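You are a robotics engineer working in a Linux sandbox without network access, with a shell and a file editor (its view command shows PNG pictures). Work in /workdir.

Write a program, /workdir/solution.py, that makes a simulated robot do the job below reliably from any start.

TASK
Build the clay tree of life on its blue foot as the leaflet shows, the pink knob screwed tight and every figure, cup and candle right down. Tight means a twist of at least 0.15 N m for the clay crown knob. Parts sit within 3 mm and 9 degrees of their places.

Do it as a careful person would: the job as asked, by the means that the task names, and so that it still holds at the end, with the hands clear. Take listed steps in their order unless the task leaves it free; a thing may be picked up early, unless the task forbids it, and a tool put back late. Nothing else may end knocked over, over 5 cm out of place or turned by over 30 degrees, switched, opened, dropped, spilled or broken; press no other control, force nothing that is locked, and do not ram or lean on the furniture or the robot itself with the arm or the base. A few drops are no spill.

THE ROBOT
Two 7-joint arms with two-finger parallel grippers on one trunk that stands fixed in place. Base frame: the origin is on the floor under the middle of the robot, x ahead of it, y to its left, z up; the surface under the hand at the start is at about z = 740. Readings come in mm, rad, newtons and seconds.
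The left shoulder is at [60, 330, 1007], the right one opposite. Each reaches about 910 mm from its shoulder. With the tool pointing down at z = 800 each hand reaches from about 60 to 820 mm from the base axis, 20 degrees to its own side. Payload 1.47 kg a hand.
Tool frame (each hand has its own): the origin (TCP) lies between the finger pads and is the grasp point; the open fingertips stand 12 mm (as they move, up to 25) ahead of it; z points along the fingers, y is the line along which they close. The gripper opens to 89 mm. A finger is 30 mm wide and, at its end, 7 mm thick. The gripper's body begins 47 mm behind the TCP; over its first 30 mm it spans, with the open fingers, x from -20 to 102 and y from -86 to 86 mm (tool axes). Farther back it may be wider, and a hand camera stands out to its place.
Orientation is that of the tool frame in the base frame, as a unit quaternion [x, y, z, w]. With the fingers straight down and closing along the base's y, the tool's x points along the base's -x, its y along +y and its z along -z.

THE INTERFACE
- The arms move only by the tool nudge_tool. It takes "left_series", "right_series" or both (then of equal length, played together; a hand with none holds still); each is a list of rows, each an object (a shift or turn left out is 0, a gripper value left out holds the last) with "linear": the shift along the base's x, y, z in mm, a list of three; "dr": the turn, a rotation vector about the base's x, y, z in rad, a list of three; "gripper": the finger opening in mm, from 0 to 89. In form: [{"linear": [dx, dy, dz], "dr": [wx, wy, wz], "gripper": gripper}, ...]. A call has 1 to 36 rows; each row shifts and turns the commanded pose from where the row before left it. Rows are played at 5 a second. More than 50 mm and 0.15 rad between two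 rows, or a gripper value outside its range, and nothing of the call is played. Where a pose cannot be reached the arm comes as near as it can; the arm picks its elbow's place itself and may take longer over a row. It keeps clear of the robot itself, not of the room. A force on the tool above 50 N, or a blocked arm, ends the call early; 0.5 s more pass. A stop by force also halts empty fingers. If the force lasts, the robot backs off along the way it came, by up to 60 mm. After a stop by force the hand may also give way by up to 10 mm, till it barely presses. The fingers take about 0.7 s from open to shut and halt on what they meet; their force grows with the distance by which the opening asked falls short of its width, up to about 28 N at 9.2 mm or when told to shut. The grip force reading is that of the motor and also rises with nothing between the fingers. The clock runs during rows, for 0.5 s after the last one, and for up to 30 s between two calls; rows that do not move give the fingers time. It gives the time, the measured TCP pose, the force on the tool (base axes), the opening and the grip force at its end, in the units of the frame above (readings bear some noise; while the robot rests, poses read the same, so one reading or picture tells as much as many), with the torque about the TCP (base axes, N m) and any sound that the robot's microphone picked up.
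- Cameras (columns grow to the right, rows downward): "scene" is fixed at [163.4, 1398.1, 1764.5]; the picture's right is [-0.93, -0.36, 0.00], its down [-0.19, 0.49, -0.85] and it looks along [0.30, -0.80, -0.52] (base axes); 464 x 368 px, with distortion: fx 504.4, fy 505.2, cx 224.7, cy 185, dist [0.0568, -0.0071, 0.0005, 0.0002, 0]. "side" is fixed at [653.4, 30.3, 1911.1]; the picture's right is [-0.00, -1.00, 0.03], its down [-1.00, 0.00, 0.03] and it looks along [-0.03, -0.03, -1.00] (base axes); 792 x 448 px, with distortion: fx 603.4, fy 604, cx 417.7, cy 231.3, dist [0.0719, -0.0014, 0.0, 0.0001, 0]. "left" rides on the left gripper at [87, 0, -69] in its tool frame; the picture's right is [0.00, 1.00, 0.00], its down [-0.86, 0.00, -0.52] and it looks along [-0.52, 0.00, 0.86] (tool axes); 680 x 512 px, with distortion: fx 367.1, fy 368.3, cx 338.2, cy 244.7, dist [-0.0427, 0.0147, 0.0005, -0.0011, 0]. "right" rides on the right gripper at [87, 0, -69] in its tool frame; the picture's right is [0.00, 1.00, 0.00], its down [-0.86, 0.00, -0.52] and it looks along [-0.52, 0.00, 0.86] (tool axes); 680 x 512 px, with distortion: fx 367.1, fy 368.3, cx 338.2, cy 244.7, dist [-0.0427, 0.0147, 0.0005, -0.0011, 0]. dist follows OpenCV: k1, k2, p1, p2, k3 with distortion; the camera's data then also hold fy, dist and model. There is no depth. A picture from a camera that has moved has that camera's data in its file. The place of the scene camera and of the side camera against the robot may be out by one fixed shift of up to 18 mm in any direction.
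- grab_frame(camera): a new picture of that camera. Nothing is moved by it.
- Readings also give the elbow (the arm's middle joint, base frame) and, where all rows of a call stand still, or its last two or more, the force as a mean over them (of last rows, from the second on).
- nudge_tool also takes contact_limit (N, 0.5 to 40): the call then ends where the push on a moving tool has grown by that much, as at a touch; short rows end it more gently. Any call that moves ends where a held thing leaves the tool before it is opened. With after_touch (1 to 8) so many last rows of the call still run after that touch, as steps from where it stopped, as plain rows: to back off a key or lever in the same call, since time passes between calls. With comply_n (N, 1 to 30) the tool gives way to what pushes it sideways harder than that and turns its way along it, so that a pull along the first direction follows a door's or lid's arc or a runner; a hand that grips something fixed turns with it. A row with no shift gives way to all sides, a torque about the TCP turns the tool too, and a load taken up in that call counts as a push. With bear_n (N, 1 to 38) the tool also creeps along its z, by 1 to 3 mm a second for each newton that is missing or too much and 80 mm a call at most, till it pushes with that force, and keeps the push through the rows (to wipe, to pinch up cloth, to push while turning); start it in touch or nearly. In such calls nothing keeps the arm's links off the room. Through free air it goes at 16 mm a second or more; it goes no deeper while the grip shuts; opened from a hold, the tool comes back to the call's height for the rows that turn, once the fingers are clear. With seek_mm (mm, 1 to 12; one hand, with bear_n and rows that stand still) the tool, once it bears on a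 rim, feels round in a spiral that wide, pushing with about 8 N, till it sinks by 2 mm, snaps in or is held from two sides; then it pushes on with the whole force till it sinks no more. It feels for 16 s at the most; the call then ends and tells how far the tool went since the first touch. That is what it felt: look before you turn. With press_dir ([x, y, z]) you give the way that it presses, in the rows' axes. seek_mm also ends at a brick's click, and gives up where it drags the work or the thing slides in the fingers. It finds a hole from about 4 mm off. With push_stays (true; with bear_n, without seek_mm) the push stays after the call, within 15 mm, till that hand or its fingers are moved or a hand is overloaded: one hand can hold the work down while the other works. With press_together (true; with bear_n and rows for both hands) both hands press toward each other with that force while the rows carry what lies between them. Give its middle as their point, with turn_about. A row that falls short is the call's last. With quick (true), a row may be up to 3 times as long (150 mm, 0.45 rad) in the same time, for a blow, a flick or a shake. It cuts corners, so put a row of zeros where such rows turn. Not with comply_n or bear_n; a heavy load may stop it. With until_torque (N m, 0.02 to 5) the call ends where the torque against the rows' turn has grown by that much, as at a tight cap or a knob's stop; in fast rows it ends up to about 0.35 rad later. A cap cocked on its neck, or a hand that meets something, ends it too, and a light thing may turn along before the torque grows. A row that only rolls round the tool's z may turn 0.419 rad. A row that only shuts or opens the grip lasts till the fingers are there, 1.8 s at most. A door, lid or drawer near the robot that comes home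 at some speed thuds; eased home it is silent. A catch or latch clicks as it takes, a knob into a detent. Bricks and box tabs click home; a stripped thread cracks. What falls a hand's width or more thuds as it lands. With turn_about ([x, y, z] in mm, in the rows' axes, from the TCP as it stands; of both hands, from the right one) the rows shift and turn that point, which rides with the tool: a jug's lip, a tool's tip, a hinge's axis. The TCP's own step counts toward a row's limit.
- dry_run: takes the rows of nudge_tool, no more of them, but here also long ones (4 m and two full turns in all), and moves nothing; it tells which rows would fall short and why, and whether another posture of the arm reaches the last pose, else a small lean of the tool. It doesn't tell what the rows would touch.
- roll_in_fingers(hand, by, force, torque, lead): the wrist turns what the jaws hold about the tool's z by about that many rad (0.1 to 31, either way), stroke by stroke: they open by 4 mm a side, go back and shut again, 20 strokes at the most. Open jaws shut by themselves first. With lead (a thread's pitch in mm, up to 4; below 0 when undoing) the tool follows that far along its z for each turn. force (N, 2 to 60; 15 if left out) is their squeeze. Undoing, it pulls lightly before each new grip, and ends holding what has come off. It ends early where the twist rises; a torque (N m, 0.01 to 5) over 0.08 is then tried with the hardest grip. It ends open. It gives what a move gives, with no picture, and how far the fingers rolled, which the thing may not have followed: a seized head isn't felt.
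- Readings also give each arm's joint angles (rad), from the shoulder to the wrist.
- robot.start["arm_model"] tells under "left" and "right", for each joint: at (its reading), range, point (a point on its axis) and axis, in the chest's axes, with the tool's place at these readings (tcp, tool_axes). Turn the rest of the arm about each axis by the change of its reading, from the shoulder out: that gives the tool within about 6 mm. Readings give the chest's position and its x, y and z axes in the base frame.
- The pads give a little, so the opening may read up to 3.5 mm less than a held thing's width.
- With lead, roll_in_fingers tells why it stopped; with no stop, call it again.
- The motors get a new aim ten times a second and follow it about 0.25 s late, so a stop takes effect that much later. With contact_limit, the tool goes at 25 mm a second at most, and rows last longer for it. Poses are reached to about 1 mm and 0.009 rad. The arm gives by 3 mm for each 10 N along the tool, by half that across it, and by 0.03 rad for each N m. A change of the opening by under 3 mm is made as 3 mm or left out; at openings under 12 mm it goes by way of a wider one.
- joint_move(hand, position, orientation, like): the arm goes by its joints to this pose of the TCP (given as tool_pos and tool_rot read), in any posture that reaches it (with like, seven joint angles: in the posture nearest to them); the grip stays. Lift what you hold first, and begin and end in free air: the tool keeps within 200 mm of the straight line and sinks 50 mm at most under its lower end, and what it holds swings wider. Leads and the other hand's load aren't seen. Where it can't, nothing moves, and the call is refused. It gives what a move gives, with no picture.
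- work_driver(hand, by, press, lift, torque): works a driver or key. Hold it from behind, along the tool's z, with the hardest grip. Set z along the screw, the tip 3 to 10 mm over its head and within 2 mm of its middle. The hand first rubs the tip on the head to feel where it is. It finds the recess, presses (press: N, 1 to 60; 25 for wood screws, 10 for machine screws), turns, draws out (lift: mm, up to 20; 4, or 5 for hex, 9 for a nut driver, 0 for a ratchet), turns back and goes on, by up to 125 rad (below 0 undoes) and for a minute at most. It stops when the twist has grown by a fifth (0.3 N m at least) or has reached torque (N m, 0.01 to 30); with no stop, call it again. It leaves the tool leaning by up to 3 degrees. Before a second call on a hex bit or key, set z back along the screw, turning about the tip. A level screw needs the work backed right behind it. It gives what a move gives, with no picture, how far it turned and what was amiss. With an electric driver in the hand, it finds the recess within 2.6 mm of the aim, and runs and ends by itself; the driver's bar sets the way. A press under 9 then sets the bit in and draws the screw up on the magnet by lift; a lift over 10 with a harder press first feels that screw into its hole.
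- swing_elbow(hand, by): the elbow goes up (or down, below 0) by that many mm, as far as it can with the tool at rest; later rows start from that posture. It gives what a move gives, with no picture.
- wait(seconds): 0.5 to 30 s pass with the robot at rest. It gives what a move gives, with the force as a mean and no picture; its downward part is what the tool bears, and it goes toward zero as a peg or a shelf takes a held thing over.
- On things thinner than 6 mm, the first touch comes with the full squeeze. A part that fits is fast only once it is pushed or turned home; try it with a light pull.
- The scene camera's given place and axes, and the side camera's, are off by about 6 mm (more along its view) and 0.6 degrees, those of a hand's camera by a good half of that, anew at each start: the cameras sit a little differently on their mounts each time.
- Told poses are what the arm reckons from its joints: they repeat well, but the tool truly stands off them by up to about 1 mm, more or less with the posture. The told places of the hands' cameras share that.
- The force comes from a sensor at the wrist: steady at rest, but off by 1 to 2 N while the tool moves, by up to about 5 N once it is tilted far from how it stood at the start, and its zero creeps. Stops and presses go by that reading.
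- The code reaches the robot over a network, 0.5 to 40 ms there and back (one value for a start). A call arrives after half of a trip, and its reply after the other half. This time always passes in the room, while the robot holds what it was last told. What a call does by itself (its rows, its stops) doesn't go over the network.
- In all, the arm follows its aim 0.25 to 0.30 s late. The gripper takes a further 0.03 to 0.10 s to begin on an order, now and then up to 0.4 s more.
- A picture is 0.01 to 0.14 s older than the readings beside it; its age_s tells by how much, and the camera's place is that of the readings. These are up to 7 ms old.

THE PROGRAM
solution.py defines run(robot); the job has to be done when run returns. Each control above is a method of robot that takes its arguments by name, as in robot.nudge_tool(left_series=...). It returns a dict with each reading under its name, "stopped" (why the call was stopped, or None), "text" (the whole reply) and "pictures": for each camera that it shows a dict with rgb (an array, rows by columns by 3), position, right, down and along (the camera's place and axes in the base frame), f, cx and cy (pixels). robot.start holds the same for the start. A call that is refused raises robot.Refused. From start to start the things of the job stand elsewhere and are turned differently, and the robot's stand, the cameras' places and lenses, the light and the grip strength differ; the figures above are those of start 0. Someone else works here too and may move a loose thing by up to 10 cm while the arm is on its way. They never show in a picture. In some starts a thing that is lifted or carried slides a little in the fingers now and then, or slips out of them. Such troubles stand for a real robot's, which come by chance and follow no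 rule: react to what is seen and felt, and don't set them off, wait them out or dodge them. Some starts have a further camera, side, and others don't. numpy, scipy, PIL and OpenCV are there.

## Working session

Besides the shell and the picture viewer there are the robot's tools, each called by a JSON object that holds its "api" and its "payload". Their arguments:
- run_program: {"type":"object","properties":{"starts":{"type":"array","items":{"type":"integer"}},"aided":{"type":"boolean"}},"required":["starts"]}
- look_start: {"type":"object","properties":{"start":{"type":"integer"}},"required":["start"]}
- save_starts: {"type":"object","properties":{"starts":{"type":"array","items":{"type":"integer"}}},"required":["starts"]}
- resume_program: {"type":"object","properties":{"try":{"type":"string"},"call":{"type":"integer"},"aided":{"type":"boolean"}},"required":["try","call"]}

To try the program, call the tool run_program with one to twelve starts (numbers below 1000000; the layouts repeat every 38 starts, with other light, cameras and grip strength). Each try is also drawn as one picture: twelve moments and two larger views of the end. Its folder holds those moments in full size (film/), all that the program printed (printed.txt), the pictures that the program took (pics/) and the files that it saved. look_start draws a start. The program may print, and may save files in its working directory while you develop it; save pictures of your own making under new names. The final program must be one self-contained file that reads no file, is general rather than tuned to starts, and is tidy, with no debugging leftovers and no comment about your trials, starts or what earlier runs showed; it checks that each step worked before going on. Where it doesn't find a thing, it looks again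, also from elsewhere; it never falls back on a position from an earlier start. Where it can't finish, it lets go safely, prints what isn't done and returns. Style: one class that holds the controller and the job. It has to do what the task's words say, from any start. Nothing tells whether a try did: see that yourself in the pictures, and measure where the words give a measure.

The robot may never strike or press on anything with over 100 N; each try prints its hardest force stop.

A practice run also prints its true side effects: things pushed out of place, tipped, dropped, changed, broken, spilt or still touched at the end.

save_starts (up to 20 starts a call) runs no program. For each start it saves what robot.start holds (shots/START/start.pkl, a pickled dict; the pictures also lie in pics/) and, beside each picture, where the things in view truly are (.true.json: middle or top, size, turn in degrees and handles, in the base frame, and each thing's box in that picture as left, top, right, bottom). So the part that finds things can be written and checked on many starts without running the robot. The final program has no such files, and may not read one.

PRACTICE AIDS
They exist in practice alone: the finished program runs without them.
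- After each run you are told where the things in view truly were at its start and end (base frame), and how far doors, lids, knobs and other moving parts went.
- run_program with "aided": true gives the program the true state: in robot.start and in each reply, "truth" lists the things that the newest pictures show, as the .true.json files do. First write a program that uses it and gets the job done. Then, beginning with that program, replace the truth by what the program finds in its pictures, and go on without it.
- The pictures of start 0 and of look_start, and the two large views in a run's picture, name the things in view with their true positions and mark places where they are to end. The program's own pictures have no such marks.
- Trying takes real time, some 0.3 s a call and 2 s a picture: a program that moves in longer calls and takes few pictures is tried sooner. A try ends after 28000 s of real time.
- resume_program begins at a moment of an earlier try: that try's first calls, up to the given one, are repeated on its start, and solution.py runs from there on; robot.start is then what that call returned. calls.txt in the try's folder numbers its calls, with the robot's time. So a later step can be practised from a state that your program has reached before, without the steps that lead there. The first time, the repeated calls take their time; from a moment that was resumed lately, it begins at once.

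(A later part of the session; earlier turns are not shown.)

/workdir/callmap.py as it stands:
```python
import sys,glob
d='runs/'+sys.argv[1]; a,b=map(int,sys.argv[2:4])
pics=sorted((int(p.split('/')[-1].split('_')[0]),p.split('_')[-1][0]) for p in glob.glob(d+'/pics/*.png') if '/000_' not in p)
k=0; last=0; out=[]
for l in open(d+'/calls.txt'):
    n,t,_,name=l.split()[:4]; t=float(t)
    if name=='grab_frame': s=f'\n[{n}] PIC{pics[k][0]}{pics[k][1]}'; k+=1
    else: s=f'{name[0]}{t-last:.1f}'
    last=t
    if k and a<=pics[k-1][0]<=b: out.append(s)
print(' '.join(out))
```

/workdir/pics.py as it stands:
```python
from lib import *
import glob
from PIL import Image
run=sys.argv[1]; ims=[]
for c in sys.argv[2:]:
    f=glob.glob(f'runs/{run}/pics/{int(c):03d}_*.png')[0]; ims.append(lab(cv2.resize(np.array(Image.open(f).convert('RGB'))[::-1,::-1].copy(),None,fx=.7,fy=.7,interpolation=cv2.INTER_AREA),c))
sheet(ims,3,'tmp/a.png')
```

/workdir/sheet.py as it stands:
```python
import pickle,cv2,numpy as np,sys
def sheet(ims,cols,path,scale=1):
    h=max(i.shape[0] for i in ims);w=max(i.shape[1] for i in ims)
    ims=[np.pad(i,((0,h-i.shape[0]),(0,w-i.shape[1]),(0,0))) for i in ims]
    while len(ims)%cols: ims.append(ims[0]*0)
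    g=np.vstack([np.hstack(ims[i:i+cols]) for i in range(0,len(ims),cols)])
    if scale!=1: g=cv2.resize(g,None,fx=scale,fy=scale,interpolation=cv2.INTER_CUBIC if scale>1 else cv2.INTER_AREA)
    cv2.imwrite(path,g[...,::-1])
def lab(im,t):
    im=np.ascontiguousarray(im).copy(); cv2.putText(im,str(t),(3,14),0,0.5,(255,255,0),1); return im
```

{"api": "run_program", "payload": {"starts": [161,155,136,149,160,125,126,127,128,129]}}

```text
start 161: the program ran to its end; ended at 1970 s after 1222 calls; force stops 0; side effects: none; picture: runs/036_start161/film.png
truly, at the start (base frame, mm): short trunk bead middle [519.0, -193.0, 751.0], turned 8.0 degrees; wide clay bough middle [507.0, 25.0, 765.0], turned -94.0 degrees; tall trunk bead middle [427.0, 34.0, 762.0], turned -64.0 degrees; narrow clay bough middle [479.0, 323.0, 764.0], turned 63.0 degrees; clay marigold middle [520.0, 265.0, 759.0], turned 150.0 degrees; clay candle cup middle [642.0, -111.0, 767.0], turned -94.0 degrees; long candle middle [714.0, -116.0, 783.0], turned -94.0 degrees; clay marigold middle [685.0, 172.0, 759.0], turned 98.0 degrees; clay candle cup middle [638.0, -167.0, 767.0], turned -94.0 degrees; long candle middle [710.0, -172.0, 783.0], turned -94.0 degrees; clay marigold middle [790.0, 344.0, 759.0], turned 116.0 degrees; clay candle cup middle [634.0, -223.0, 767.0], turned -94.0 degrees; short candle middle [706.0, -228.0, 773.0], turned -94.0 degrees; clay marigold middle [469.0, 445.0, 759.0], turned 178.0 degrees; clay candle cup middle [543.0, -265.0, 758.0], turned -148.0 degrees; short candle middle [702.0, -284.0, 773.0], turned -94.0 degrees
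truly, at the end (base frame, mm): short trunk bead middle [650.0, 49.0, 787.0], turned 118.0 degrees; wide clay bough middle [650.0, 50.0, 823.0], turned -90.0 degrees; tall trunk bead middle [651.0, 49.0, 844.0], turned -48.0 degrees; narrow clay bough middle [650.0, 50.0, 890.0], turned 90.0 degrees; clay marigold middle [611.0, 11.0, 782.0], turned -180.0 degrees; clay candle cup middle [651.0, 195.0, 853.0], turned -173.0 degrees; long candle middle [651.0, 195.0, 895.0], turned -151.0 degrees; clay marigold middle [690.0, 89.0, 782.0], turned 60.0 degrees; clay candle cup middle [650.0, -95.0, 853.0], turned -151.0 degrees; long candle middle [650.0, -95.0, 895.0], turned 12.0 degrees; clay marigold middle [611.0, 89.0, 782.0], turned 120.0 degrees; clay candle cup middle [650.0, -7.0, 919.0], turned -159.0 degrees; short candle middle [651.0, -7.0, 951.0], turned 29.0 degrees; clay marigold middle [689.0, 11.0, 782.0], turned -91.0 degrees; clay candle cup middle [649.0, 107.0, 919.0], turned -159.0 degrees; short candle middle [649.0, 107.0, 951.0], turned -115.0 degrees
short bead: the short bead has moved
short bead: the short bead is no longer where it was
The tree is built.

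start 155: the program ran to its end; ended at 1783 s after 1139 calls; force stops 0; side effects: none; picture: runs/036_start155/film.png
truly, at the start (base frame, mm): short trunk bead middle [475.0, -372.0, 751.0], turned 62.0 degrees; wide clay bough middle [498.0, -165.0, 765.0], turned 86.0 degrees; tall trunk bead middle [799.0, -275.0, 762.0], turned -49.0 degrees; narrow clay bough middle [756.0, 163.0, 764.0], turned 90.0 degrees; clay marigold middle [463.0, 232.0, 759.0], turned 162.0 degrees; clay candle cup middle [674.0, -297.0, 758.0], turned 28.0 degrees; long candle middle [665.0, -380.0, 783.0], turned -91.0 degrees; clay marigold middle [754.0, 275.0, 759.0], turned -61.0 degrees; clay candle cup middle [592.0, -435.0, 767.0], turned -91.0 degrees; long candle middle [664.0, -436.0, 783.0], turned -91.0 degrees; clay marigold middle [791.0, -204.0, 759.0], turned -81.0 degrees; clay candle cup middle [591.0, -491.0, 767.0], turned -91.0 degrees; short candle middle [663.0, -492.0, 773.0], turned -91.0 degrees; clay marigold middle [421.0, -130.0, 759.0], turned -131.0 degrees; clay candle cup middle [590.0, -547.0, 767.0], turned -91.0 degrees; short candle middle [662.0, -548.0, 773.0], turned -91.0 degrees
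truly, at the end (base frame, mm): short trunk bead middle [651.0, -150.0, 787.0], turned 115.0 degrees; wide clay bough middle [650.0, -150.0, 823.0], turned 90.0 degrees; tall trunk bead middle [650.0, -151.0, 844.0], turned 39.0 degrees; narrow clay bough middle [650.0, -150.0, 890.0], turned 90.0 degrees; clay marigold middle [611.0, -189.0, 782.0], turned -150.0 degrees; clay candle cup middle [652.0, -5.0, 853.0], turned -169.0 degrees; long candle middle [652.0, -5.0, 895.0], turned -114.0 degrees; clay marigold middle [611.0, -112.0, 782.0], turned -120.0 degrees; clay candle cup middle [649.0, -295.0, 853.0], turned -49.0 degrees; long candle middle [649.0, -295.0, 895.0], turned 37.0 degrees; clay marigold middle [689.0, -189.0, 782.0], turned -30.0 degrees; clay candle cup middle [650.0, -93.0, 919.0], turned -134.0 degrees; short candle middle [651.0, -92.0, 951.0], turned -89.0 degrees; clay marigold middle [689.0, -111.0, 782.0], turned 120.0 degrees; clay candle cup middle [650.0, -208.0, 919.0], turned -109.0 degrees; short candle middle [650.0, -208.0, 951.0], turned 180.0 degrees
The tree is built.

start 136: the program ran to its end; ended at 1818 s after 1131 calls; force stops 0; side effects: none; picture: runs/036_start136/film.png
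truly, at the start (base frame, mm): short trunk bead middle [419.0, 95.0, 751.0], turned -96.0 degrees; wide clay bough middle [451.0, -133.0, 765.0], turned -80.0 degrees; tall trunk bead middle [570.0, -105.0, 762.0], turned -39.0 degrees; narrow clay bough middle [558.0, 552.0, 764.0], turned 9.0 degrees; clay marigold middle [510.0, 378.0, 759.0], turned 46.0 degrees; clay candle cup middle [653.0, -107.0, 767.0], turned -90.0 degrees; long candle middle [725.0, -108.0, 783.0], turned -90.0 degrees; clay marigold middle [748.0, 155.0, 759.0], turned -71.0 degrees; clay candle cup middle [653.0, -163.0, 767.0], turned -90.0 degrees; long candle middle [725.0, -164.0, 783.0], turned -90.0 degrees; clay marigold middle [621.0, 186.0, 759.0], turned -94.0 degrees; clay candle cup middle [652.0, -219.0, 767.0], turned -90.0 degrees; short candle middle [724.0, -220.0, 773.0], turned -90.0 degrees; clay marigold middle [423.0, 198.0, 759.0], turned -107.0 degrees; clay candle cup middle [652.0, -275.0, 767.0], turned -90.0 degrees; short candle middle [724.0, -276.0, 773.0], turned -90.0 degrees
truly, at the end (base frame, mm): short trunk bead middle [601.0, 50.0, 787.0], turned 158.0 degrees; wide clay bough middle [600.0, 50.0, 823.0], turned 90.0 degrees; tall trunk bead middle [601.0, 49.0, 844.0], turned 1.0 degrees; narrow clay bough middle [600.0, 50.0, 890.0], turned -90.0 degrees; clay marigold middle [561.0, 88.0, 782.0], turned -31.0 degrees; clay candle cup middle [600.0, 195.0, 853.0], turned -165.0 degrees; long candle middle [600.0, 195.0, 895.0], turned -129.0 degrees; clay marigold middle [561.0, 11.0, 782.0], turned -90.0 degrees; clay candle cup middle [600.0, -95.0, 853.0], turned -73.0 degrees; long candle middle [600.0, -95.0, 895.0], turned -5.0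 degrees; clay marigold middle [639.0, 11.0, 782.0], turned -60.0 degrees; clay candle cup middle [601.0, -7.0, 919.0], turned -82.0 degrees; short candle middle [601.0, -7.0, 951.0], turned -56.0 degrees; clay marigold middle [639.0, 89.0, 782.0], turned 151.0 degrees; clay candle cup middle [600.0, 107.0, 919.0], turned -127.0 degrees; short candle middle [600.0, 107.0, 951.0], turned -76.0 degrees
wide bough: the tall bead can't be gripped where it lies
The tree is built.

start 149: the program ran to its end; ended at 1772 s after 1100 calls; force stops 0; side effects: none; picture: runs/036_start149/film.png
truly, at the start (base frame, mm): short trunk bead middle [405.0, -433.0, 751.0], turned -117.0 degrees; wide clay bough middle [268.0, -67.0, 765.0], turned -96.0 degrees; tall trunk bead middle [319.0, -485.0, 762.0], turned 88.0 degrees; narrow clay bough middle [277.0, 201.0, 764.0], turned -97.0 degrees; clay marigold middle [332.0, 433.0, 759.0], turned 5.0 degrees; clay candle cup middle [391.0, -173.0, 767.0], turned -94.0 degrees; long candle middle [462.0, -178.0, 783.0], turned -94.0 degrees; clay marigold middle [596.0, 267.0, 751.0], turned 86.0 degrees; clay candle cup middle [387.0, -229.0, 767.0], turned -94.0 degrees; long candle middle [458.0, -234.0, 783.0], turned -94.0 degrees; clay marigold middle [568.0, 229.0, 759.0], turned -68.0 degrees; clay candle cup middle [383.0, -284.0, 767.0], turned -94.0 degrees; short candle middle [454.0, -290.0, 773.0], turned -94.0 degrees; clay marigold middle [275.0, 377.0, 759.0], turned -11.0 degrees; clay candle cup middle [379.0, -340.0, 767.0], turned -94.0 degrees; short candle middle [451.0, -345.0, 773.0], turned -94.0 degrees
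truly, at the end (base frame, mm): short trunk bead middle [451.0, -50.0, 787.0], turned -100.0 degrees; wide clay bough middle [451.0, -50.0, 823.0], turned -90.0 degrees; tall trunk bead middle [451.0, -51.0, 844.0], turned 145.0 degrees; narrow clay bough middle [451.0, -50.0, 890.0], turned -91.0 degrees; clay marigold middle [490.0, -11.0, 782.0], turned -120.0 degrees; clay candle cup middle [451.0, -195.0, 853.0], turned -151.0 degrees; long candle middle [452.0, 95.0, 895.0], turned 121.0 degrees; clay marigold middle [412.0, -89.0, 782.0], turned -60.0 degrees; clay candle cup middle [452.0, 95.0, 853.0], turned 39.0 degrees; long candle middle [451.0, -196.0, 895.0], turned -103.0 degrees; clay marigold middle [412.0, -11.0, 782.0], turned -120.0 degrees; clay candle cup middle [452.0, 7.0, 919.0], turned -38.0 degrees; short candle middle [451.0, -108.0, 951.0], turned -141.0 degrees; clay marigold middle [489.0, -90.0, 782.0], turned 151.0 degrees; clay candle cup middle [450.0, -107.0, 919.0], turned -2.0 degrees; short candle middle [452.0, 8.0, 951.0], turned 1.0 degrees
The tree is built.

start 160: the program ran to its end; ended at 1946 s after 1213 calls; force stops 0; side effects: none; picture: runs/036_start160/film.png
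truly, at the start (base frame, mm): short trunk bead middle [529.0, -209.0, 751.0], turned 141.0 degrees; wide clay bough middle [390.0, 143.0, 765.0], turned 105.0 degrees; tall trunk bead middle [406.0, -202.0, 762.0], turned 89.0 degrees; narrow clay bough middle [738.0, 523.0, 764.0], turned 78.0 degrees; clay marigold middle [506.0, 246.0, 759.0], turned -84.0 degrees; clay candle cup middle [570.0, -58.0, 758.0], turned -19.0 degrees; long candle middle [709.0, -143.0, 783.0], turned -88.0 degrees; clay marigold middle [551.0, 191.0, 754.0], turned 26.0 degrees; clay candle cup middle [640.0, -202.0, 767.0], turned -88.0 degrees; long candle middle [712.0, -199.0, 783.0], turned -88.0 degrees; clay marigold middle [749.0, 366.0, 759.0], turned 15.0 degrees; clay candle cup middle [642.0, -258.0, 767.0], turned -88.0 degrees; short candle middle [714.0, -255.0, 773.0], turned -88.0 degrees; clay marigold middle [450.0, 443.0, 759.0], turned -149.0 degrees; clay candle cup middle [644.0, -314.0, 767.0], turned -88.0 degrees; short candle middle [716.0, -311.0, 773.0], turned -88.0 degrees
truly, at the end (base frame, mm): short trunk bead middle [600.0, 99.0, 787.0], turned 132.0 degrees; wide clay bough middle [601.0, 100.0, 823.0], turned -91.0 degrees; tall trunk bead middle [600.0, 100.0, 844.0], turned -136.0 degrees; narrow clay bough middle [600.0, 100.0, 890.0], turned -95.0 degrees; clay marigold middle [562.0, 139.0, 782.0], turned 180.0 degrees; clay candle cup middle [605.0, 156.0, 919.0], turned 50.0 degrees; long candle middle [602.0, 244.0, 895.0], turned -130.0 degrees; clay marigold middle [562.0, 61.0, 782.0], turned 30.0 degrees; clay candle cup middle [602.0, 245.0, 853.0], turned -110.0 degrees; long candle middle [599.0, -44.0, 895.0], turned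 -38.0 degrees; clay marigold middle [639.0, 61.0, 782.0], turned 90.0 degrees; clay candle cup middle [599.0, -45.0, 853.0], turned 52.0 degrees; short candle middle [596.0, 44.0, 951.0], turned -88.0 degrees; clay marigold middle [640.0, 139.0, 782.0], turned 60.0 degrees; clay candle cup middle [596.0, 43.0, 919.0], turned 23.0 degrees; short candle middle [606.0, 157.0, 951.0], turned -80.0 degrees
sun: the right hand was stopped: stopped in row 6 (right hand): the held thing left the tool; the commanded pose is now the measured one
The tree is built.

start 125: the program ran to its end; ended at 1766 s after 1131 calls; force stops 0; side effects: none; picture: runs/036_start125/film.png
truly, at the start (base frame, mm): short trunk bead middle [324.0, -168.0, 751.0], turned -103.0 degrees; wide clay bough middle [390.0, -63.0, 765.0], turned -92.0 degrees; tall trunk bead middle [583.0, -509.0, 762.0], turned -58.0 degrees; narrow clay bough middle [371.0, 213.0, 764.0], turned -99.0 degrees; clay marigold middle [660.0, 356.0, 759.0], turned -7.0 degrees; clay candle cup middle [498.0, -270.0, 767.0], turned -59.0 degrees; long candle middle [560.0, -233.0, 783.0], turned -59.0 degrees; clay marigold middle [543.0, 449.0, 759.0], turned -179.0 degrees; clay candle cup middle [527.0, -318.0, 767.0], turned -59.0 degrees; long candle middle [588.0, -281.0, 783.0], turned -59.0 degrees; clay marigold middle [653.0, 68.0, 759.0], turned 153.0 degrees; clay candle cup middle [555.0, -366.0, 767.0], turned -59.0 degrees; short candle middle [617.0, -329.0, 773.0], turned -59.0 degrees; clay marigold middle [660.0, 136.0, 759.0], turned 50.0 degrees; clay candle cup middle [584.0, -414.0, 767.0], turned -59.0 degrees; short candle middle [646.0, -377.0, 773.0],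 turned -59.0 degrees
truly, at the end (base frame, mm): short trunk bead middle [550.0, -50.0, 787.0], turned -158.0 degrees; wide clay bough middle [550.0, -50.0, 823.0], turned -90.0 degrees; tall trunk bead middle [551.0, -50.0, 844.0], turned 36.0 degrees; narrow clay bough middle [551.0, -50.0, 890.0], turned -91.0 degrees; clay marigold middle [589.0, -11.0, 782.0], turned -120.0 degrees; clay candle cup middle [550.0, -107.0, 919.0], turned -119.0 degrees; long candle middle [550.0, -196.0, 895.0], turned 152.0 degrees; clay marigold middle [511.0, -11.0, 782.0], turned 151.0 degrees; clay candle cup middle [552.0, 7.0, 919.0], turned 8.0 degrees; long candle middle [550.0, 94.0, 895.0], turned 94.0 degrees; clay marigold middle [589.0, -89.0, 782.0], turned -150.0 degrees; clay candle cup middle [550.0, 94.0, 853.0], turned 58.0 degrees; short candle middle [552.0, 7.0, 951.0], turned -17.0 degrees; clay marigold middle [511.0, -90.0, 782.0], turned 119.0 degrees; clay candle cup middle [550.0, -196.0, 853.0], turned 55.0 degrees; short candle middle [550.0, -107.0, 951.0], turned 13.0 degrees
The tree is built.

start 126: the program ran to its end; ended at 1839 s after 1141 calls; force stops 0; side effects: none; picture: runs/036_start126/film.png
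truly, at the start (base frame, mm): short trunk bead middle [592.0, -207.0, 751.0], turned -16.0 degrees; wide clay bough middle [437.0, -8.0, 765.0], turned 104.0 degrees; tall trunk bead middle [599.0, -555.0, 762.0], turned 85.0 degrees; narrow clay bough middle [421.0, 257.0, 764.0], turned -72.0 degrees; clay marigold middle [505.0, 286.0, 759.0], turned 32.0 degrees; clay candle cup middle [609.0, -301.0, 767.0], turned -83.0 degrees; long candle middle [680.0, -292.0, 783.0], turned -83.0 degrees; clay marigold middle [549.0, 425.0, 759.0], turned 64.0 degrees; clay candle cup middle [616.0, -357.0, 767.0], turned -83.0 degrees; long candle middle [687.0, -348.0, 783.0], turned -83.0 degrees; clay marigold middle [730.0, 257.0, 759.0], turned -1.0 degrees; clay candle cup middle [622.0, -412.0, 767.0], turned -83.0 degrees; short candle middle [694.0, -404.0, 773.0], turned -83.0 degrees; clay marigold middle [740.0, 162.0, 759.0], turned -45.0 degrees; clay candle cup middle [629.0, -468.0, 767.0], turned -83.0 degrees; short candle middle [701.0, -459.0, 773.0], turned -83.0 degrees
truly, at the end (base frame, mm): short trunk bead middle [601.0, -50.0, 787.0], turned 122.0 degrees; wide clay bough middle [600.0, -50.0, 823.0], turned -90.0 degrees; tall trunk bead middle [600.0, -49.0, 844.0], turned 122.0 degrees; narrow clay bough middle [600.0, -50.0, 890.0], turned 90.0 degrees; clay marigold middle [561.0, -11.0, 782.0], turned -28.0 degrees; clay candle cup middle [601.0, 95.0, 853.0], turned -119.0 degrees; long candle middle [600.0, -194.0, 895.0], turned 43.0 degrees; clay marigold middle [640.0, -11.0, 782.0], turned -120.0 degrees; clay candle cup middle [601.0, 8.0, 919.0], turned -128.0 degrees; long candle middle [601.0, 96.0, 895.0], turned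 25.0 degrees; clay marigold middle [639.0, -89.0, 782.0], turned -1.0 degrees; clay candle cup middle [601.0, -107.0, 919.0], turned 100.0 degrees; short candle middle [601.0, -107.0, 951.0], turned -132.0 degrees; clay marigold middle [561.0, -89.0, 782.0], turned 30.0 degrees; clay candle cup middle [600.0, -195.0, 853.0], turned 118.0 degrees; short candle middle [601.0, 8.0, 951.0], turned -68.0 degrees
wide bough: the right hand fell short: stopped in row 5 (right hand): the held thing left the tool; the commanded pose is now the measured one
The tree is built.

start 127: the program ran to its end; ended at 2937 s after 1862 calls; force stops 0; side effects: tree tall on the floor; picture: runs/036_start127/film.png
truly, at the start (base frame, mm): short trunk bead middle [489.0, -470.0, 751.0], turned -149.0 degrees; wide clay bough middle [468.0, 9.0, 765.0], turned 79.0 degrees; tall trunk bead middle [479.0, -201.0, 762.0], turned 136.0 degrees; narrow clay bough middle [464.0, 279.0, 764.0], turned -108.0 degrees; clay marigold middle [585.0, 69.0, 759.0], turned -70.0 degrees; clay candle cup middle [704.0, -213.0, 758.0], turned 137.0 degrees; long candle middle [709.0, -302.0, 783.0], turned -98.0 degrees; clay marigold middle [475.0, 215.0, 755.0], turned -123.0 degrees; clay candle cup middle [630.0, -347.0, 767.0], turned -98.0 degrees; long candle middle [701.0, -357.0, 783.0], turned -98.0 degrees; clay marigold middle [705.0, 418.0, 759.0], turned -176.0 degrees; clay candle cup middle [622.0, -402.0, 767.0], turned -98.0 degrees; short candle middle [693.0, -413.0, 773.0], turned -98.0 degrees; clay marigold middle [648.0, 412.0, 759.0], turned -96.0 degrees; clay candle cup middle [614.0, -457.0, 767.0], turned -98.0 degrees; short candle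 middle [685.0, -468.0, 773.0], turned -98.0 degrees
truly, at the end (base frame, mm): short trunk bead middle [650.0, -50.0, 787.0], turned -97.0 degrees; wide clay bough middle [649.0, -50.0, 823.0], turned 90.0 degrees; tall trunk bead middle [214.0, -235.0, 20.0], turned -176.0 degrees; narrow clay bough middle [464.0, 279.0, 764.0], turned -108.0 degrees; clay marigold middle [689.0, -11.0, 782.0], turned -61.0 degrees; clay candle cup middle [704.0, -213.0, 758.0], turned 137.0 degrees; long candle middle [709.0, -302.0, 783.0], turned -98.0 degrees; clay marigold middle [610.0, -89.0, 782.0], turned -151.0 degrees; clay candle cup middle [630.0, -347.0, 767.0], turned -98.0 degrees; long candle middle [701.0, -357.0, 783.0], turned -98.0 degrees; clay marigold middle [610.0, -10.0, 782.0], turned -1.0 degrees; clay candle cup middle [622.0, -402.0, 767.0], turned -98.0 degrees; short candle middle [693.0, -413.0, 773.0], turned -98.0 degrees; clay marigold middle [688.0, -89.0, 782.0], turned -29.0 degrees; clay candle cup middle [614.0, -457.0, 767.0], turned -98.0 degrees; short candle middle [685.0, -468.0, 773.0], turned -98.0 degrees
right bird: the bird can't be set down as it is held
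tall bead: the right hand fell short: stopped in row 7 (right hand): the held thing left the tool; the commanded pose is now the measured one
tall bead: no tall bead is to be seen
tall bead: no tall bead is to be seen
tall bead: no tall bead is to be seen
tall bead: no tall bead is to be seen
tall bead: no tall bead is to be seen
tall bead: no tall bead is to be seen
tall bead: no tall bead is to be seen
tall bead: no tall bead is to be seen
tall bead: no tall bead is to be seen
tall bead: no tall bead is to be seen
tall bead: no tall bead is to be seen
Not done: tall bead, narrow bough, knob, tightening of the knob, upper left cup, upper right cup, lower left cup, lower right cup, sun, upper left candle, upper right candle, lower left candle, lower right candle

start 128: the program ran to its end; ended at 2137 s after 1347 calls; force stops 0; side effects: none; picture: runs/036_start128/film.png
truly, at the start (base frame, mm): short trunk bead middle [494.0, -456.0, 751.0], turned -15.0 degrees; wide clay bough middle [509.0, -165.0, 765.0], turned -87.0 degrees; tall trunk bead middle [719.0, -607.0, 762.0], turned -43.0 degrees; narrow clay bough middle [472.0, 195.0, 764.0], turned 88.0 degrees; clay marigold middle [791.0, 329.0, 759.0], turned 40.0 degrees; clay candle cup middle [678.0, -328.0, 767.0], turned -86.0 degrees; long candle middle [749.0, -323.0, 783.0], turned -86.0 degrees; clay marigold middle [743.0, 39.0, 759.0], turned -36.0 degrees; clay candle cup middle [681.0, -383.0, 767.0], turned -86.0 degrees; long candle middle [753.0, -379.0, 783.0], turned -86.0 degrees; clay marigold middle [602.0, 425.0, 759.0], turned -83.0 degrees; clay candle cup middle [685.0, -439.0, 767.0], turned -86.0 degrees; short candle middle [757.0, -435.0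, 773.0], turned -86.0 degrees; clay marigold middle [532.0, 135.0, 759.0], turned 99.0 degrees; clay candle cup middle [692.0, -579.0, 758.0], turned -25.0 degrees; short candle middle [760.0, -491.0, 773.0], turned -86.0 degrees
truly, at the end (base frame, mm): short trunk bead middle [650.0, -99.0, 787.0], turned 128.0 degrees; wide clay bough middle [650.0, -100.0, 823.0], turned -89.0 degrees; tall trunk bead middle [650.0, -100.0, 844.0], turned 91.0 degrees; narrow clay bough middle [650.0, -100.0, 890.0], turned 89.0 degrees; clay marigold middle [611.0, -139.0, 782.0], turned 0.0 degrees; clay candle cup middle [652.0, -42.0, 919.0], turned -77.0 degrees; long candle middle [652.0, -246.0, 895.0], turned -168.0 degrees; clay marigold middle [690.0, -61.0, 782.0], turned -90.0 degrees; clay candle cup middle [649.0, -157.0, 919.0], turned -27.0 degrees; long candle middle [650.0, 45.0, 895.0], turned 15.0 degrees; clay marigold middle [612.0, -61.0, 782.0], turned -30.0 degrees; clay candle cup middle [649.0, 45.0, 853.0], turned -97.0 degrees; short candle middle [652.0, -42.0, 951.0], turned -19.0 degrees; clay marigold middle [689.0, -139.0, 782.0], turned 120.0 degrees; clay candle cup middle [652.0, -245.0, 853.0], turned 131.0 degrees; short candle middle [649.0, -156.0, 951.0], turned 0.0 degrees
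near right marigold: the marigold has moved
near right marigold: the marigold is no longer where it was
lower right cup: the right hand fell short: None
The tree is built.

start 129: the program ran to its end; ended at 1597 s after 1016 calls; force stops 0; side effects: none; picture: runs/036_start129/film.png
truly, at the start (base frame, mm): short trunk bead middle [359.0, -180.0, 751.0], turned -126.0 degrees; wide clay bough middle [396.0, 49.0, 765.0], turned -92.0 degrees; tall trunk bead middle [550.0, -434.0, 762.0], turned 171.0 degrees; narrow clay bough middle [384.0, 391.0, 764.0], turned -113.0 degrees; clay marigold middle [617.0, 533.0, 759.0], turned 154.0 degrees; clay candle cup middle [486.0, -59.0, 758.0], turned 91.0 degrees; long candle middle [641.0, -187.0, 783.0], turned -85.0 degrees; clay marigold middle [689.0, 467.0, 759.0], turned -130.0 degrees; clay candle cup middle [574.0, -249.0, 767.0], turned -85.0 degrees; long candle middle [646.0, -243.0, 783.0], turned -85.0 degrees; clay marigold middle [342.0, 278.0, 759.0], turned 136.0 degrees; clay candle cup middle [579.0, -305.0, 767.0], turned -85.0 degrees; short candle middle [651.0, -298.0, 773.0], turned -85.0 degrees; clay marigold middle [703.0, 261.0, 759.0], turned -167.0 degrees; clay candle cup middle [584.0, -361.0, 767.0], turned -85.0 degrees; short candle middle [656.0, -354.0, 773.0], turned -85.0 degrees
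truly, at the end (base frame, mm): short trunk bead middle [551.0, 50.0, 787.0], turned -86.0 degrees; wide clay bough middle [550.0, 50.0, 823.0], turned -90.0 degrees; tall trunk bead middle [550.0, 50.0, 844.0], turned -43.0 degrees; narrow clay bough middle [550.0, 50.0, 890.0], turned 90.0 degrees; clay marigold middle [511.0, 11.0, 782.0], turned 119.0 degrees; clay candle cup middle [549.0, -7.0, 919.0], turned -136.0 degrees; long candle middle [551.0, 195.0, 895.0], turned -115.0 degrees; clay marigold middle [589.0, 11.0, 782.0], turned -62.0 degrees; clay candle cup middle [550.0, 107.0, 919.0], turned -119.0 degrees; long candle middle [549.0, -94.0, 895.0], turned 41.0 degrees; clay marigold middle [590.0, 89.0, 782.0], turned 29.0 degrees; clay candle cup middle [549.0, -95.0, 853.0], turned -27.0 degrees; short candle middle [551.0, 107.0, 951.0], turned -98.0 degrees; clay marigold middle [511.0, 89.0, 782.0], turned 150.0 degrees; clay candle cup middle [551.0, 195.0, 853.0], turned -68.0 degrees; short candle middle [550.0, -6.0, 951.0], turned 2.0 degrees
The tree is built.
```

```bash
cd /workdir && cp solution.py tmp/solution_run036.py && cp -r src tmp/src_run036; python3 callmap.py 036_start127 640 800 | cut -c1-110
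```

```text
[595] PIC643r d13.6 n1.9 n1.2 w1.0 
[600] PIC649r d0.4 n6.9 w1.1 
[604] PIC653r n14.1 d0.1 n3.0 w1.0 
[609] PIC658r n2.7 n1.6 n0.9 n1.8 d0.3 n1.8 d0.2 n1.6 n1.4 w1.0 
[620] PIC669r d0.3 n4.6 w1.0 
[624] PIC674r d1.0 n1.6 w1.0 
[628] PIC678r d0.4 n6.5 w1.1 
[632] PIC682r d0.8 n1.9 w1.0 
[636] PIC686r d0.2 n7.0 w1.1 
[640] PIC690r d0.9 n2.6 w1.0 
[644] PIC694r d0.6 n7.8 n2.6 w1.0 
[649] PIC699r d0.5 n1.9 w1.0 
[653] PIC703r d0.3 n7.6 w1.0 
[657] PIC708r d0.9 n4.5 d0.2 n2.7 w1.0 
[663] PIC714l d0.3 n6.6 w1.0 
[667] PIC718l d0.8 n5.0 d0.1 n2.0 w1.0 
[673] PIC724r d0.3 n5.0 w1.0 
[677] PIC728r d0.7 n4.6 d0.2 n3.3 w1.0 
[683] PIC734l d0.2 n3.9 w1.1 
[687] PIC738l d0.5 n4.6 d0.1 n2.6 w1.0 
[693] PIC745r d0.3 n4.2 w1.0 
[697] PIC749r d0.4 n4.1 d0.2 n2.9 w1.0 
[703] PIC755l d0.2 n4.8 w1.0 
[707] PIC759l d0.9 n2.3 w1.1 
[711] PIC763l d0.3 n7.6 w1.0 
[715] PIC767l d0.6 n4.0 d0.1 n3.6 w1.0 
[721] PIC773r d0.2 n6.6 w1.0 
[725] PIC777r d0.9 n1.5 w1.1 
[729] PIC781r d0.3 n7.8 w1.0 
[733] PIC786r d0.6 n1.8 w1.0 
[737] PIC790r d0.3 n6.6 w1.0 
[741] PIC794r d1.1 n2.4 w1.0 
[745] PIC798r d0.6 n7.8 n2.9 w1.0
```

```bash
cd /workdir && python3 pics.py 036_start127 649 653 658 669 674 678; cat > solution.py <<'EOF'
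def run(robot):
    s = robot.start
    print(s["text"][:900])
    robot.grab_frame(camera="right")
    robot.grab_frame(camera="scene")
    for _ in range(4):
        s = robot.wait(seconds=0.5)
        print([line for line in s["text"].split("\n") if "sound" in line or "heard" in line])
        robot.grab_frame(camera="scene")
EOF
```

```text
(no output)
```

{"api": "resume_program", "payload": {"try": "036_start127", "call": 615}}

```text
start 127: the program ran to its end; ended at 992 s after 10 calls; force stops 0; side effects: tree tall on the floor; picture: runs/037_start127/film.png
truly, at the start (base frame, mm): short trunk bead middle [489.0, -470.0, 751.0], turned -149.0 degrees; wide clay bough middle [468.0, 9.0, 765.0], turned 79.0 degrees; tall trunk bead middle [479.0, -201.0, 762.0], turned 136.0 degrees; narrow clay bough middle [464.0, 279.0, 764.0], turned -108.0 degrees; clay marigold middle [585.0, 69.0, 759.0], turned -70.0 degrees; clay candle cup middle [704.0, -213.0, 758.0], turned 137.0 degrees; long candle middle [709.0, -302.0, 783.0], turned -98.0 degrees; clay marigold middle [475.0, 215.0, 755.0], turned -123.0 degrees; clay candle cup middle [630.0, -347.0, 767.0], turned -98.0 degrees; long candle middle [701.0, -357.0, 783.0], turned -98.0 degrees; clay marigold middle [705.0, 418.0, 759.0], turned -176.0 degrees; clay candle cup middle [622.0, -402.0, 767.0], turned -98.0 degrees; short candle middle [693.0, -413.0, 773.0], turned -98.0 degrees; clay marigold middle [648.0, 412.0, 759.0], turned -96.0 degrees; clay candle cup middle [614.0, -457.0, 767.0], turned -98.0 degrees; short candle middle [685.0, -468.0, 773.0], turned -98.0 degrees
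truly, at the end (base frame, mm): short trunk bead middle [650.0, -50.0, 787.0], turned -97.0 degrees; wide clay bough middle [649.0, -50.0, 823.0], turned 90.0 degrees; tall trunk bead middle [214.0, -235.0, 20.0], turned -176.0 degrees; narrow clay bough middle [464.0, 279.0, 764.0], turned -108.0 degrees; clay marigold middle [689.0, -11.0, 782.0], turned -61.0 degrees; clay candle cup middle [704.0, -213.0, 758.0], turned 137.0 degrees; long candle middle [709.0, -302.0, 783.0], turned -98.0 degrees; clay marigold middle [610.0, -89.0, 782.0], turned -151.0 degrees; clay candle cup middle [630.0, -347.0, 767.0], turned -98.0 degrees; long candle middle [701.0, -357.0, 783.0], turned -98.0 degrees; clay marigold middle [610.0, -10.0, 782.0], turned -1.0 degrees; clay candle cup middle [622.0, -402.0, 767.0], turned -98.0 degrees; short candle middle [693.0, -413.0, 773.0], turned -98.0 degrees; clay marigold middle [688.0, -89.0, 782.0], turned -29.0 degrees; clay candle cup middle [614.0, -457.0, 767.0], turned -98.0 degrees; short candle middle [685.0, -468.0, 773.0], turned -98.0 degrees
t: 987.9
left_tool_pos: [329.8, 519.5, 1039.2]
left_tool_rot: [1.0, 0.001, -0.001, 0.0]
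left_wrist_force: [0.1, -0.2, 0.4]
left_torque: [0.05, 0.0, 0.02]
left_width: 88.8
left_gripper_force: 0.1
left_joint angles: [-0.585, -0.51, -0.023, 2.309, -0.012, 1.344, -0.599]
left_elbow: [-21.9, 277.0, 1287.9]
right_tool_pos: [527.4, -154.8, 856.2]
right_tool_rot: [0.984, -0.157, 0.068, 0.05]
right_wrist_force: [0.5, -0.1, 0.6]
right_torque: [0.04, 0.07, 0.0]
right_width: 0.0
right_gripper_force: 15.3
right_joint angles: [0.419, 0.204, -0.009, 2.149, -0.232, 0.742, 0.894]
right_elbow: [161.0, -285.0, 1283.1]
right joints allow a turn about the tool's z of: [2.269, -4.014]
chest position: [0.0, -0.1, 1007.0]
chest axes: [[1.0, 0.0, 0.0], [0.0, 1.0, -0.0001], [0.0, 0.0001, 1.0]]
stopped in row 7 (right hand): the held thing left the tool; the commanded pose is now the measured one
[]
[]
[]
[]
```

View /workdir/tmp/a.png

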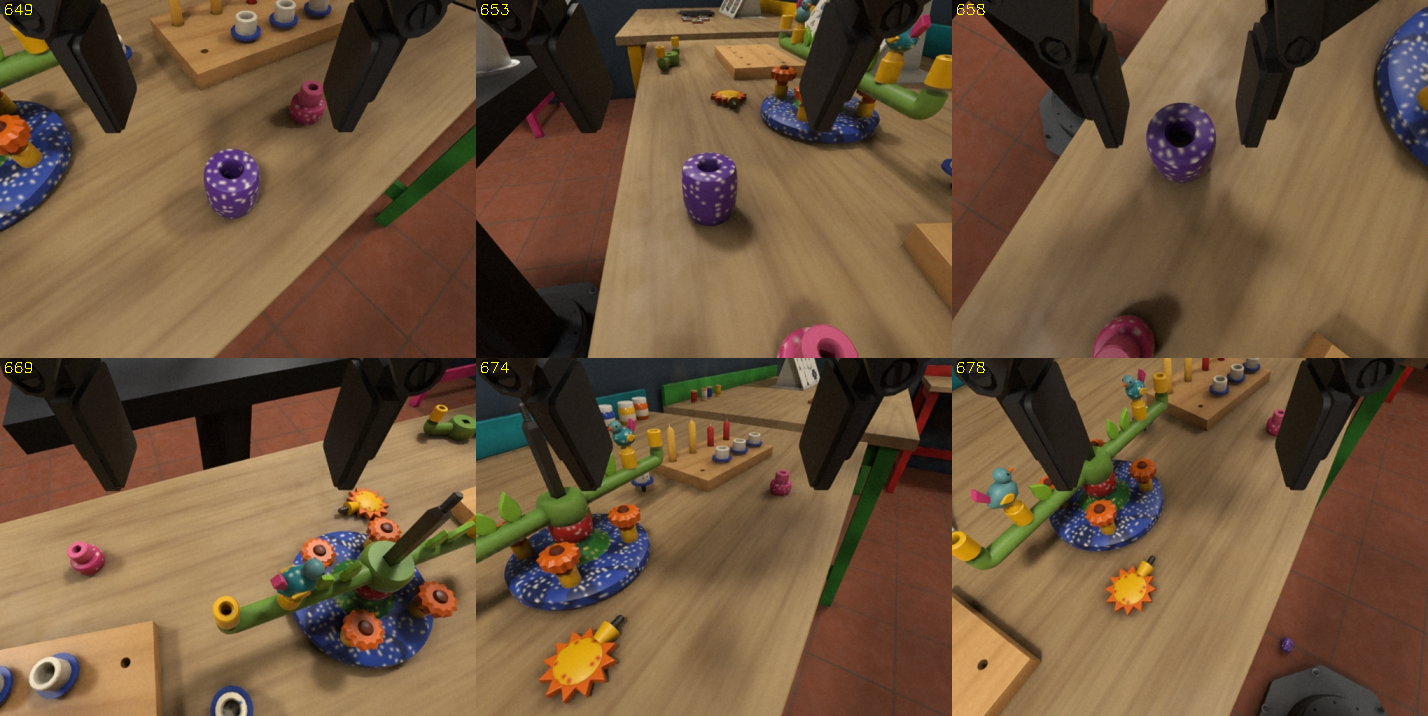

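```bash
cd /workdir && cp tmp/solution_run036.py solution.py && ls runs/037_start127/pics/*.png && python3 - <<'EOF'
from lib import *
from PIL import Image
import glob
ims=[]
for p in sorted(glob.glob('runs/037_start127/pics/*.png')):
    im=np.array(Image.open(p).convert('RGB'))
    if 'scene' in p: ims.append(lab(cv2.resize(im[90:250,150:350],None,fx=2.2,fy=2.2,interpolation=cv2.INTER_CUBIC),p.split('/')[-1]))
    elif 'right' in p: ims.append(lab(cv2.resize(im[::-1,::-1].copy(),(440,352)),p.split('/')[-1]))
sheet(ims[-6:],3,'tmp/a.png')
EOF
grep -h -B4 "held thing left" runs/0[23]*/log.txt | grep -E "STOP|^==|shut" | cut -c1-120 | tail -40; grep -H "left the tool\|has not been set\|slipped" runs/03[1-6]*/printed.txt | sed 's/runs\///; s/.printed.txt//; s/; the comm.*//' | cut -c1-130
```

```text
runs/037_start127/pics/666_right.png
runs/037_start127/pics/667_scene.png
runs/037_start127/pics/669_scene.png
runs/037_start127/pics/671_scene.png
runs/037_start127/pics/673_scene.png
runs/037_start127/pics/675_scene.png
  shut to 39.6 F [0.4 0.3 0. ]
   [274] STOP nudge_tool: stopped in row 8 (left hand): the held thing left the tool; the commanded pose is now the meas
== m216 call 234 t332 cpu54 wall292 wide bough
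   [248] STOP nudge_tool: stopped in row 1 (right hand): the held thing left the tool; the commanded pose is now the mea
  shut to 39.2 F [-1.6  0.1  3.3]
   [357] STOP nudge_tool: stopped in row 1 (left hand): the held thing left the tool; the commanded pose is now the meas
   [359] STOP nudge_tool: stopped in row 3 (left hand): the held thing left the tool; the commanded pose is now the meas
  shut to 21.3 F [ 0.7 -0.4  2.7]
   [612] STOP nudge_tool: stopped in row 6 (right hand): the held thing left the tool; the commanded pose is now the mea
  shut to 23.9 F [ 1.7 -0.6  1.4]
   [1018] STOP nudge_tool: stopped in row 6 (left hand): the held thing left the tool; the commanded pose is now the mea
  shut to 24.0 F [-0.7  0.3  0.1]
   [809] STOP nudge_tool: stopped in row 6 (right hand): the held thing left the tool; the commanded pose is now the mea
  shut to 40.3 F [-0.3  1.1 -0.6]
   [253] STOP nudge_tool: stopped in row 15 (right hand): the held thing left the tool; the commanded pose is now the me
  shut to 17.9 F [-0.2  0.1  0.5]
   [374] STOP nudge_tool: stopped in row 7 (left hand): the held thing left the tool; the commanded pose is now the meas
  shut to 17.9 F [ 0.7  0.4 -0.4]
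   [679] STOP nudge_tool: stopped in row 8 (left hand): the held thing left the tool; the commanded pose is now the meas
  shut to 44.1 F [0.1 0.1 0. ]
   [711] STOP nudge_tool: stopped in row 6 (left hand): the held thing left the tool; the commanded pose is now the meas
  shut to 18.0 F [-0.4 -0.1 -0.5]
   [296] STOP nudge_tool: stopped in row 5 (right hand): the held thing left the tool; the commanded pose is now the mea
  shut to 49.3 F [-0.2  0.3  0. ]
   [448] STOP joint_move: stopped (left hand): the held thing left the tool; the commanded pose is now the measured one
  shut to 17.6 F [-0.3 -0.7  0.5]
   [624] STOP nudge_tool: stopped in row 5 (left hand): the held thing left the tool; the commanded pose is now the meas
031_start87:upper right cup: the right hand fell short: stopped in row 6 (right hand): the held thing left the tool
032_start100:narrow bough: the right hand fell short: stopped in row 5 (right hand): the held thing left the tool
033_start114:tall bead: the tall bead has not been set down
033_start114:narrow bough: the right hand fell short: stopped in row 6 (right hand): the held thing left the tool
034_start116:wide bough: the right hand was stopped: stopped in row 6 (right hand): the held thing left the tool
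034_start116:sun: the left hand was stopped: stopped in row 6 (left hand): the held thing left the tool
034_start123:lower right cup: the left hand was stopped: stopped in row 6 (left hand): the held thing left the tool
034_start152:knob: the right hand was stopped: stopped in row 6 (right hand): the held thing left the tool
036_start126:wide bough: the right hand fell short: stopped in row 5 (right hand): the held thing left the tool
036_start127:tall bead: the right hand fell short: stopped in row 7 (right hand): the held thing left the tool
036_start160:sun: the right hand was stopped: stopped in row 6 (right hand): the held thing left the tool
```

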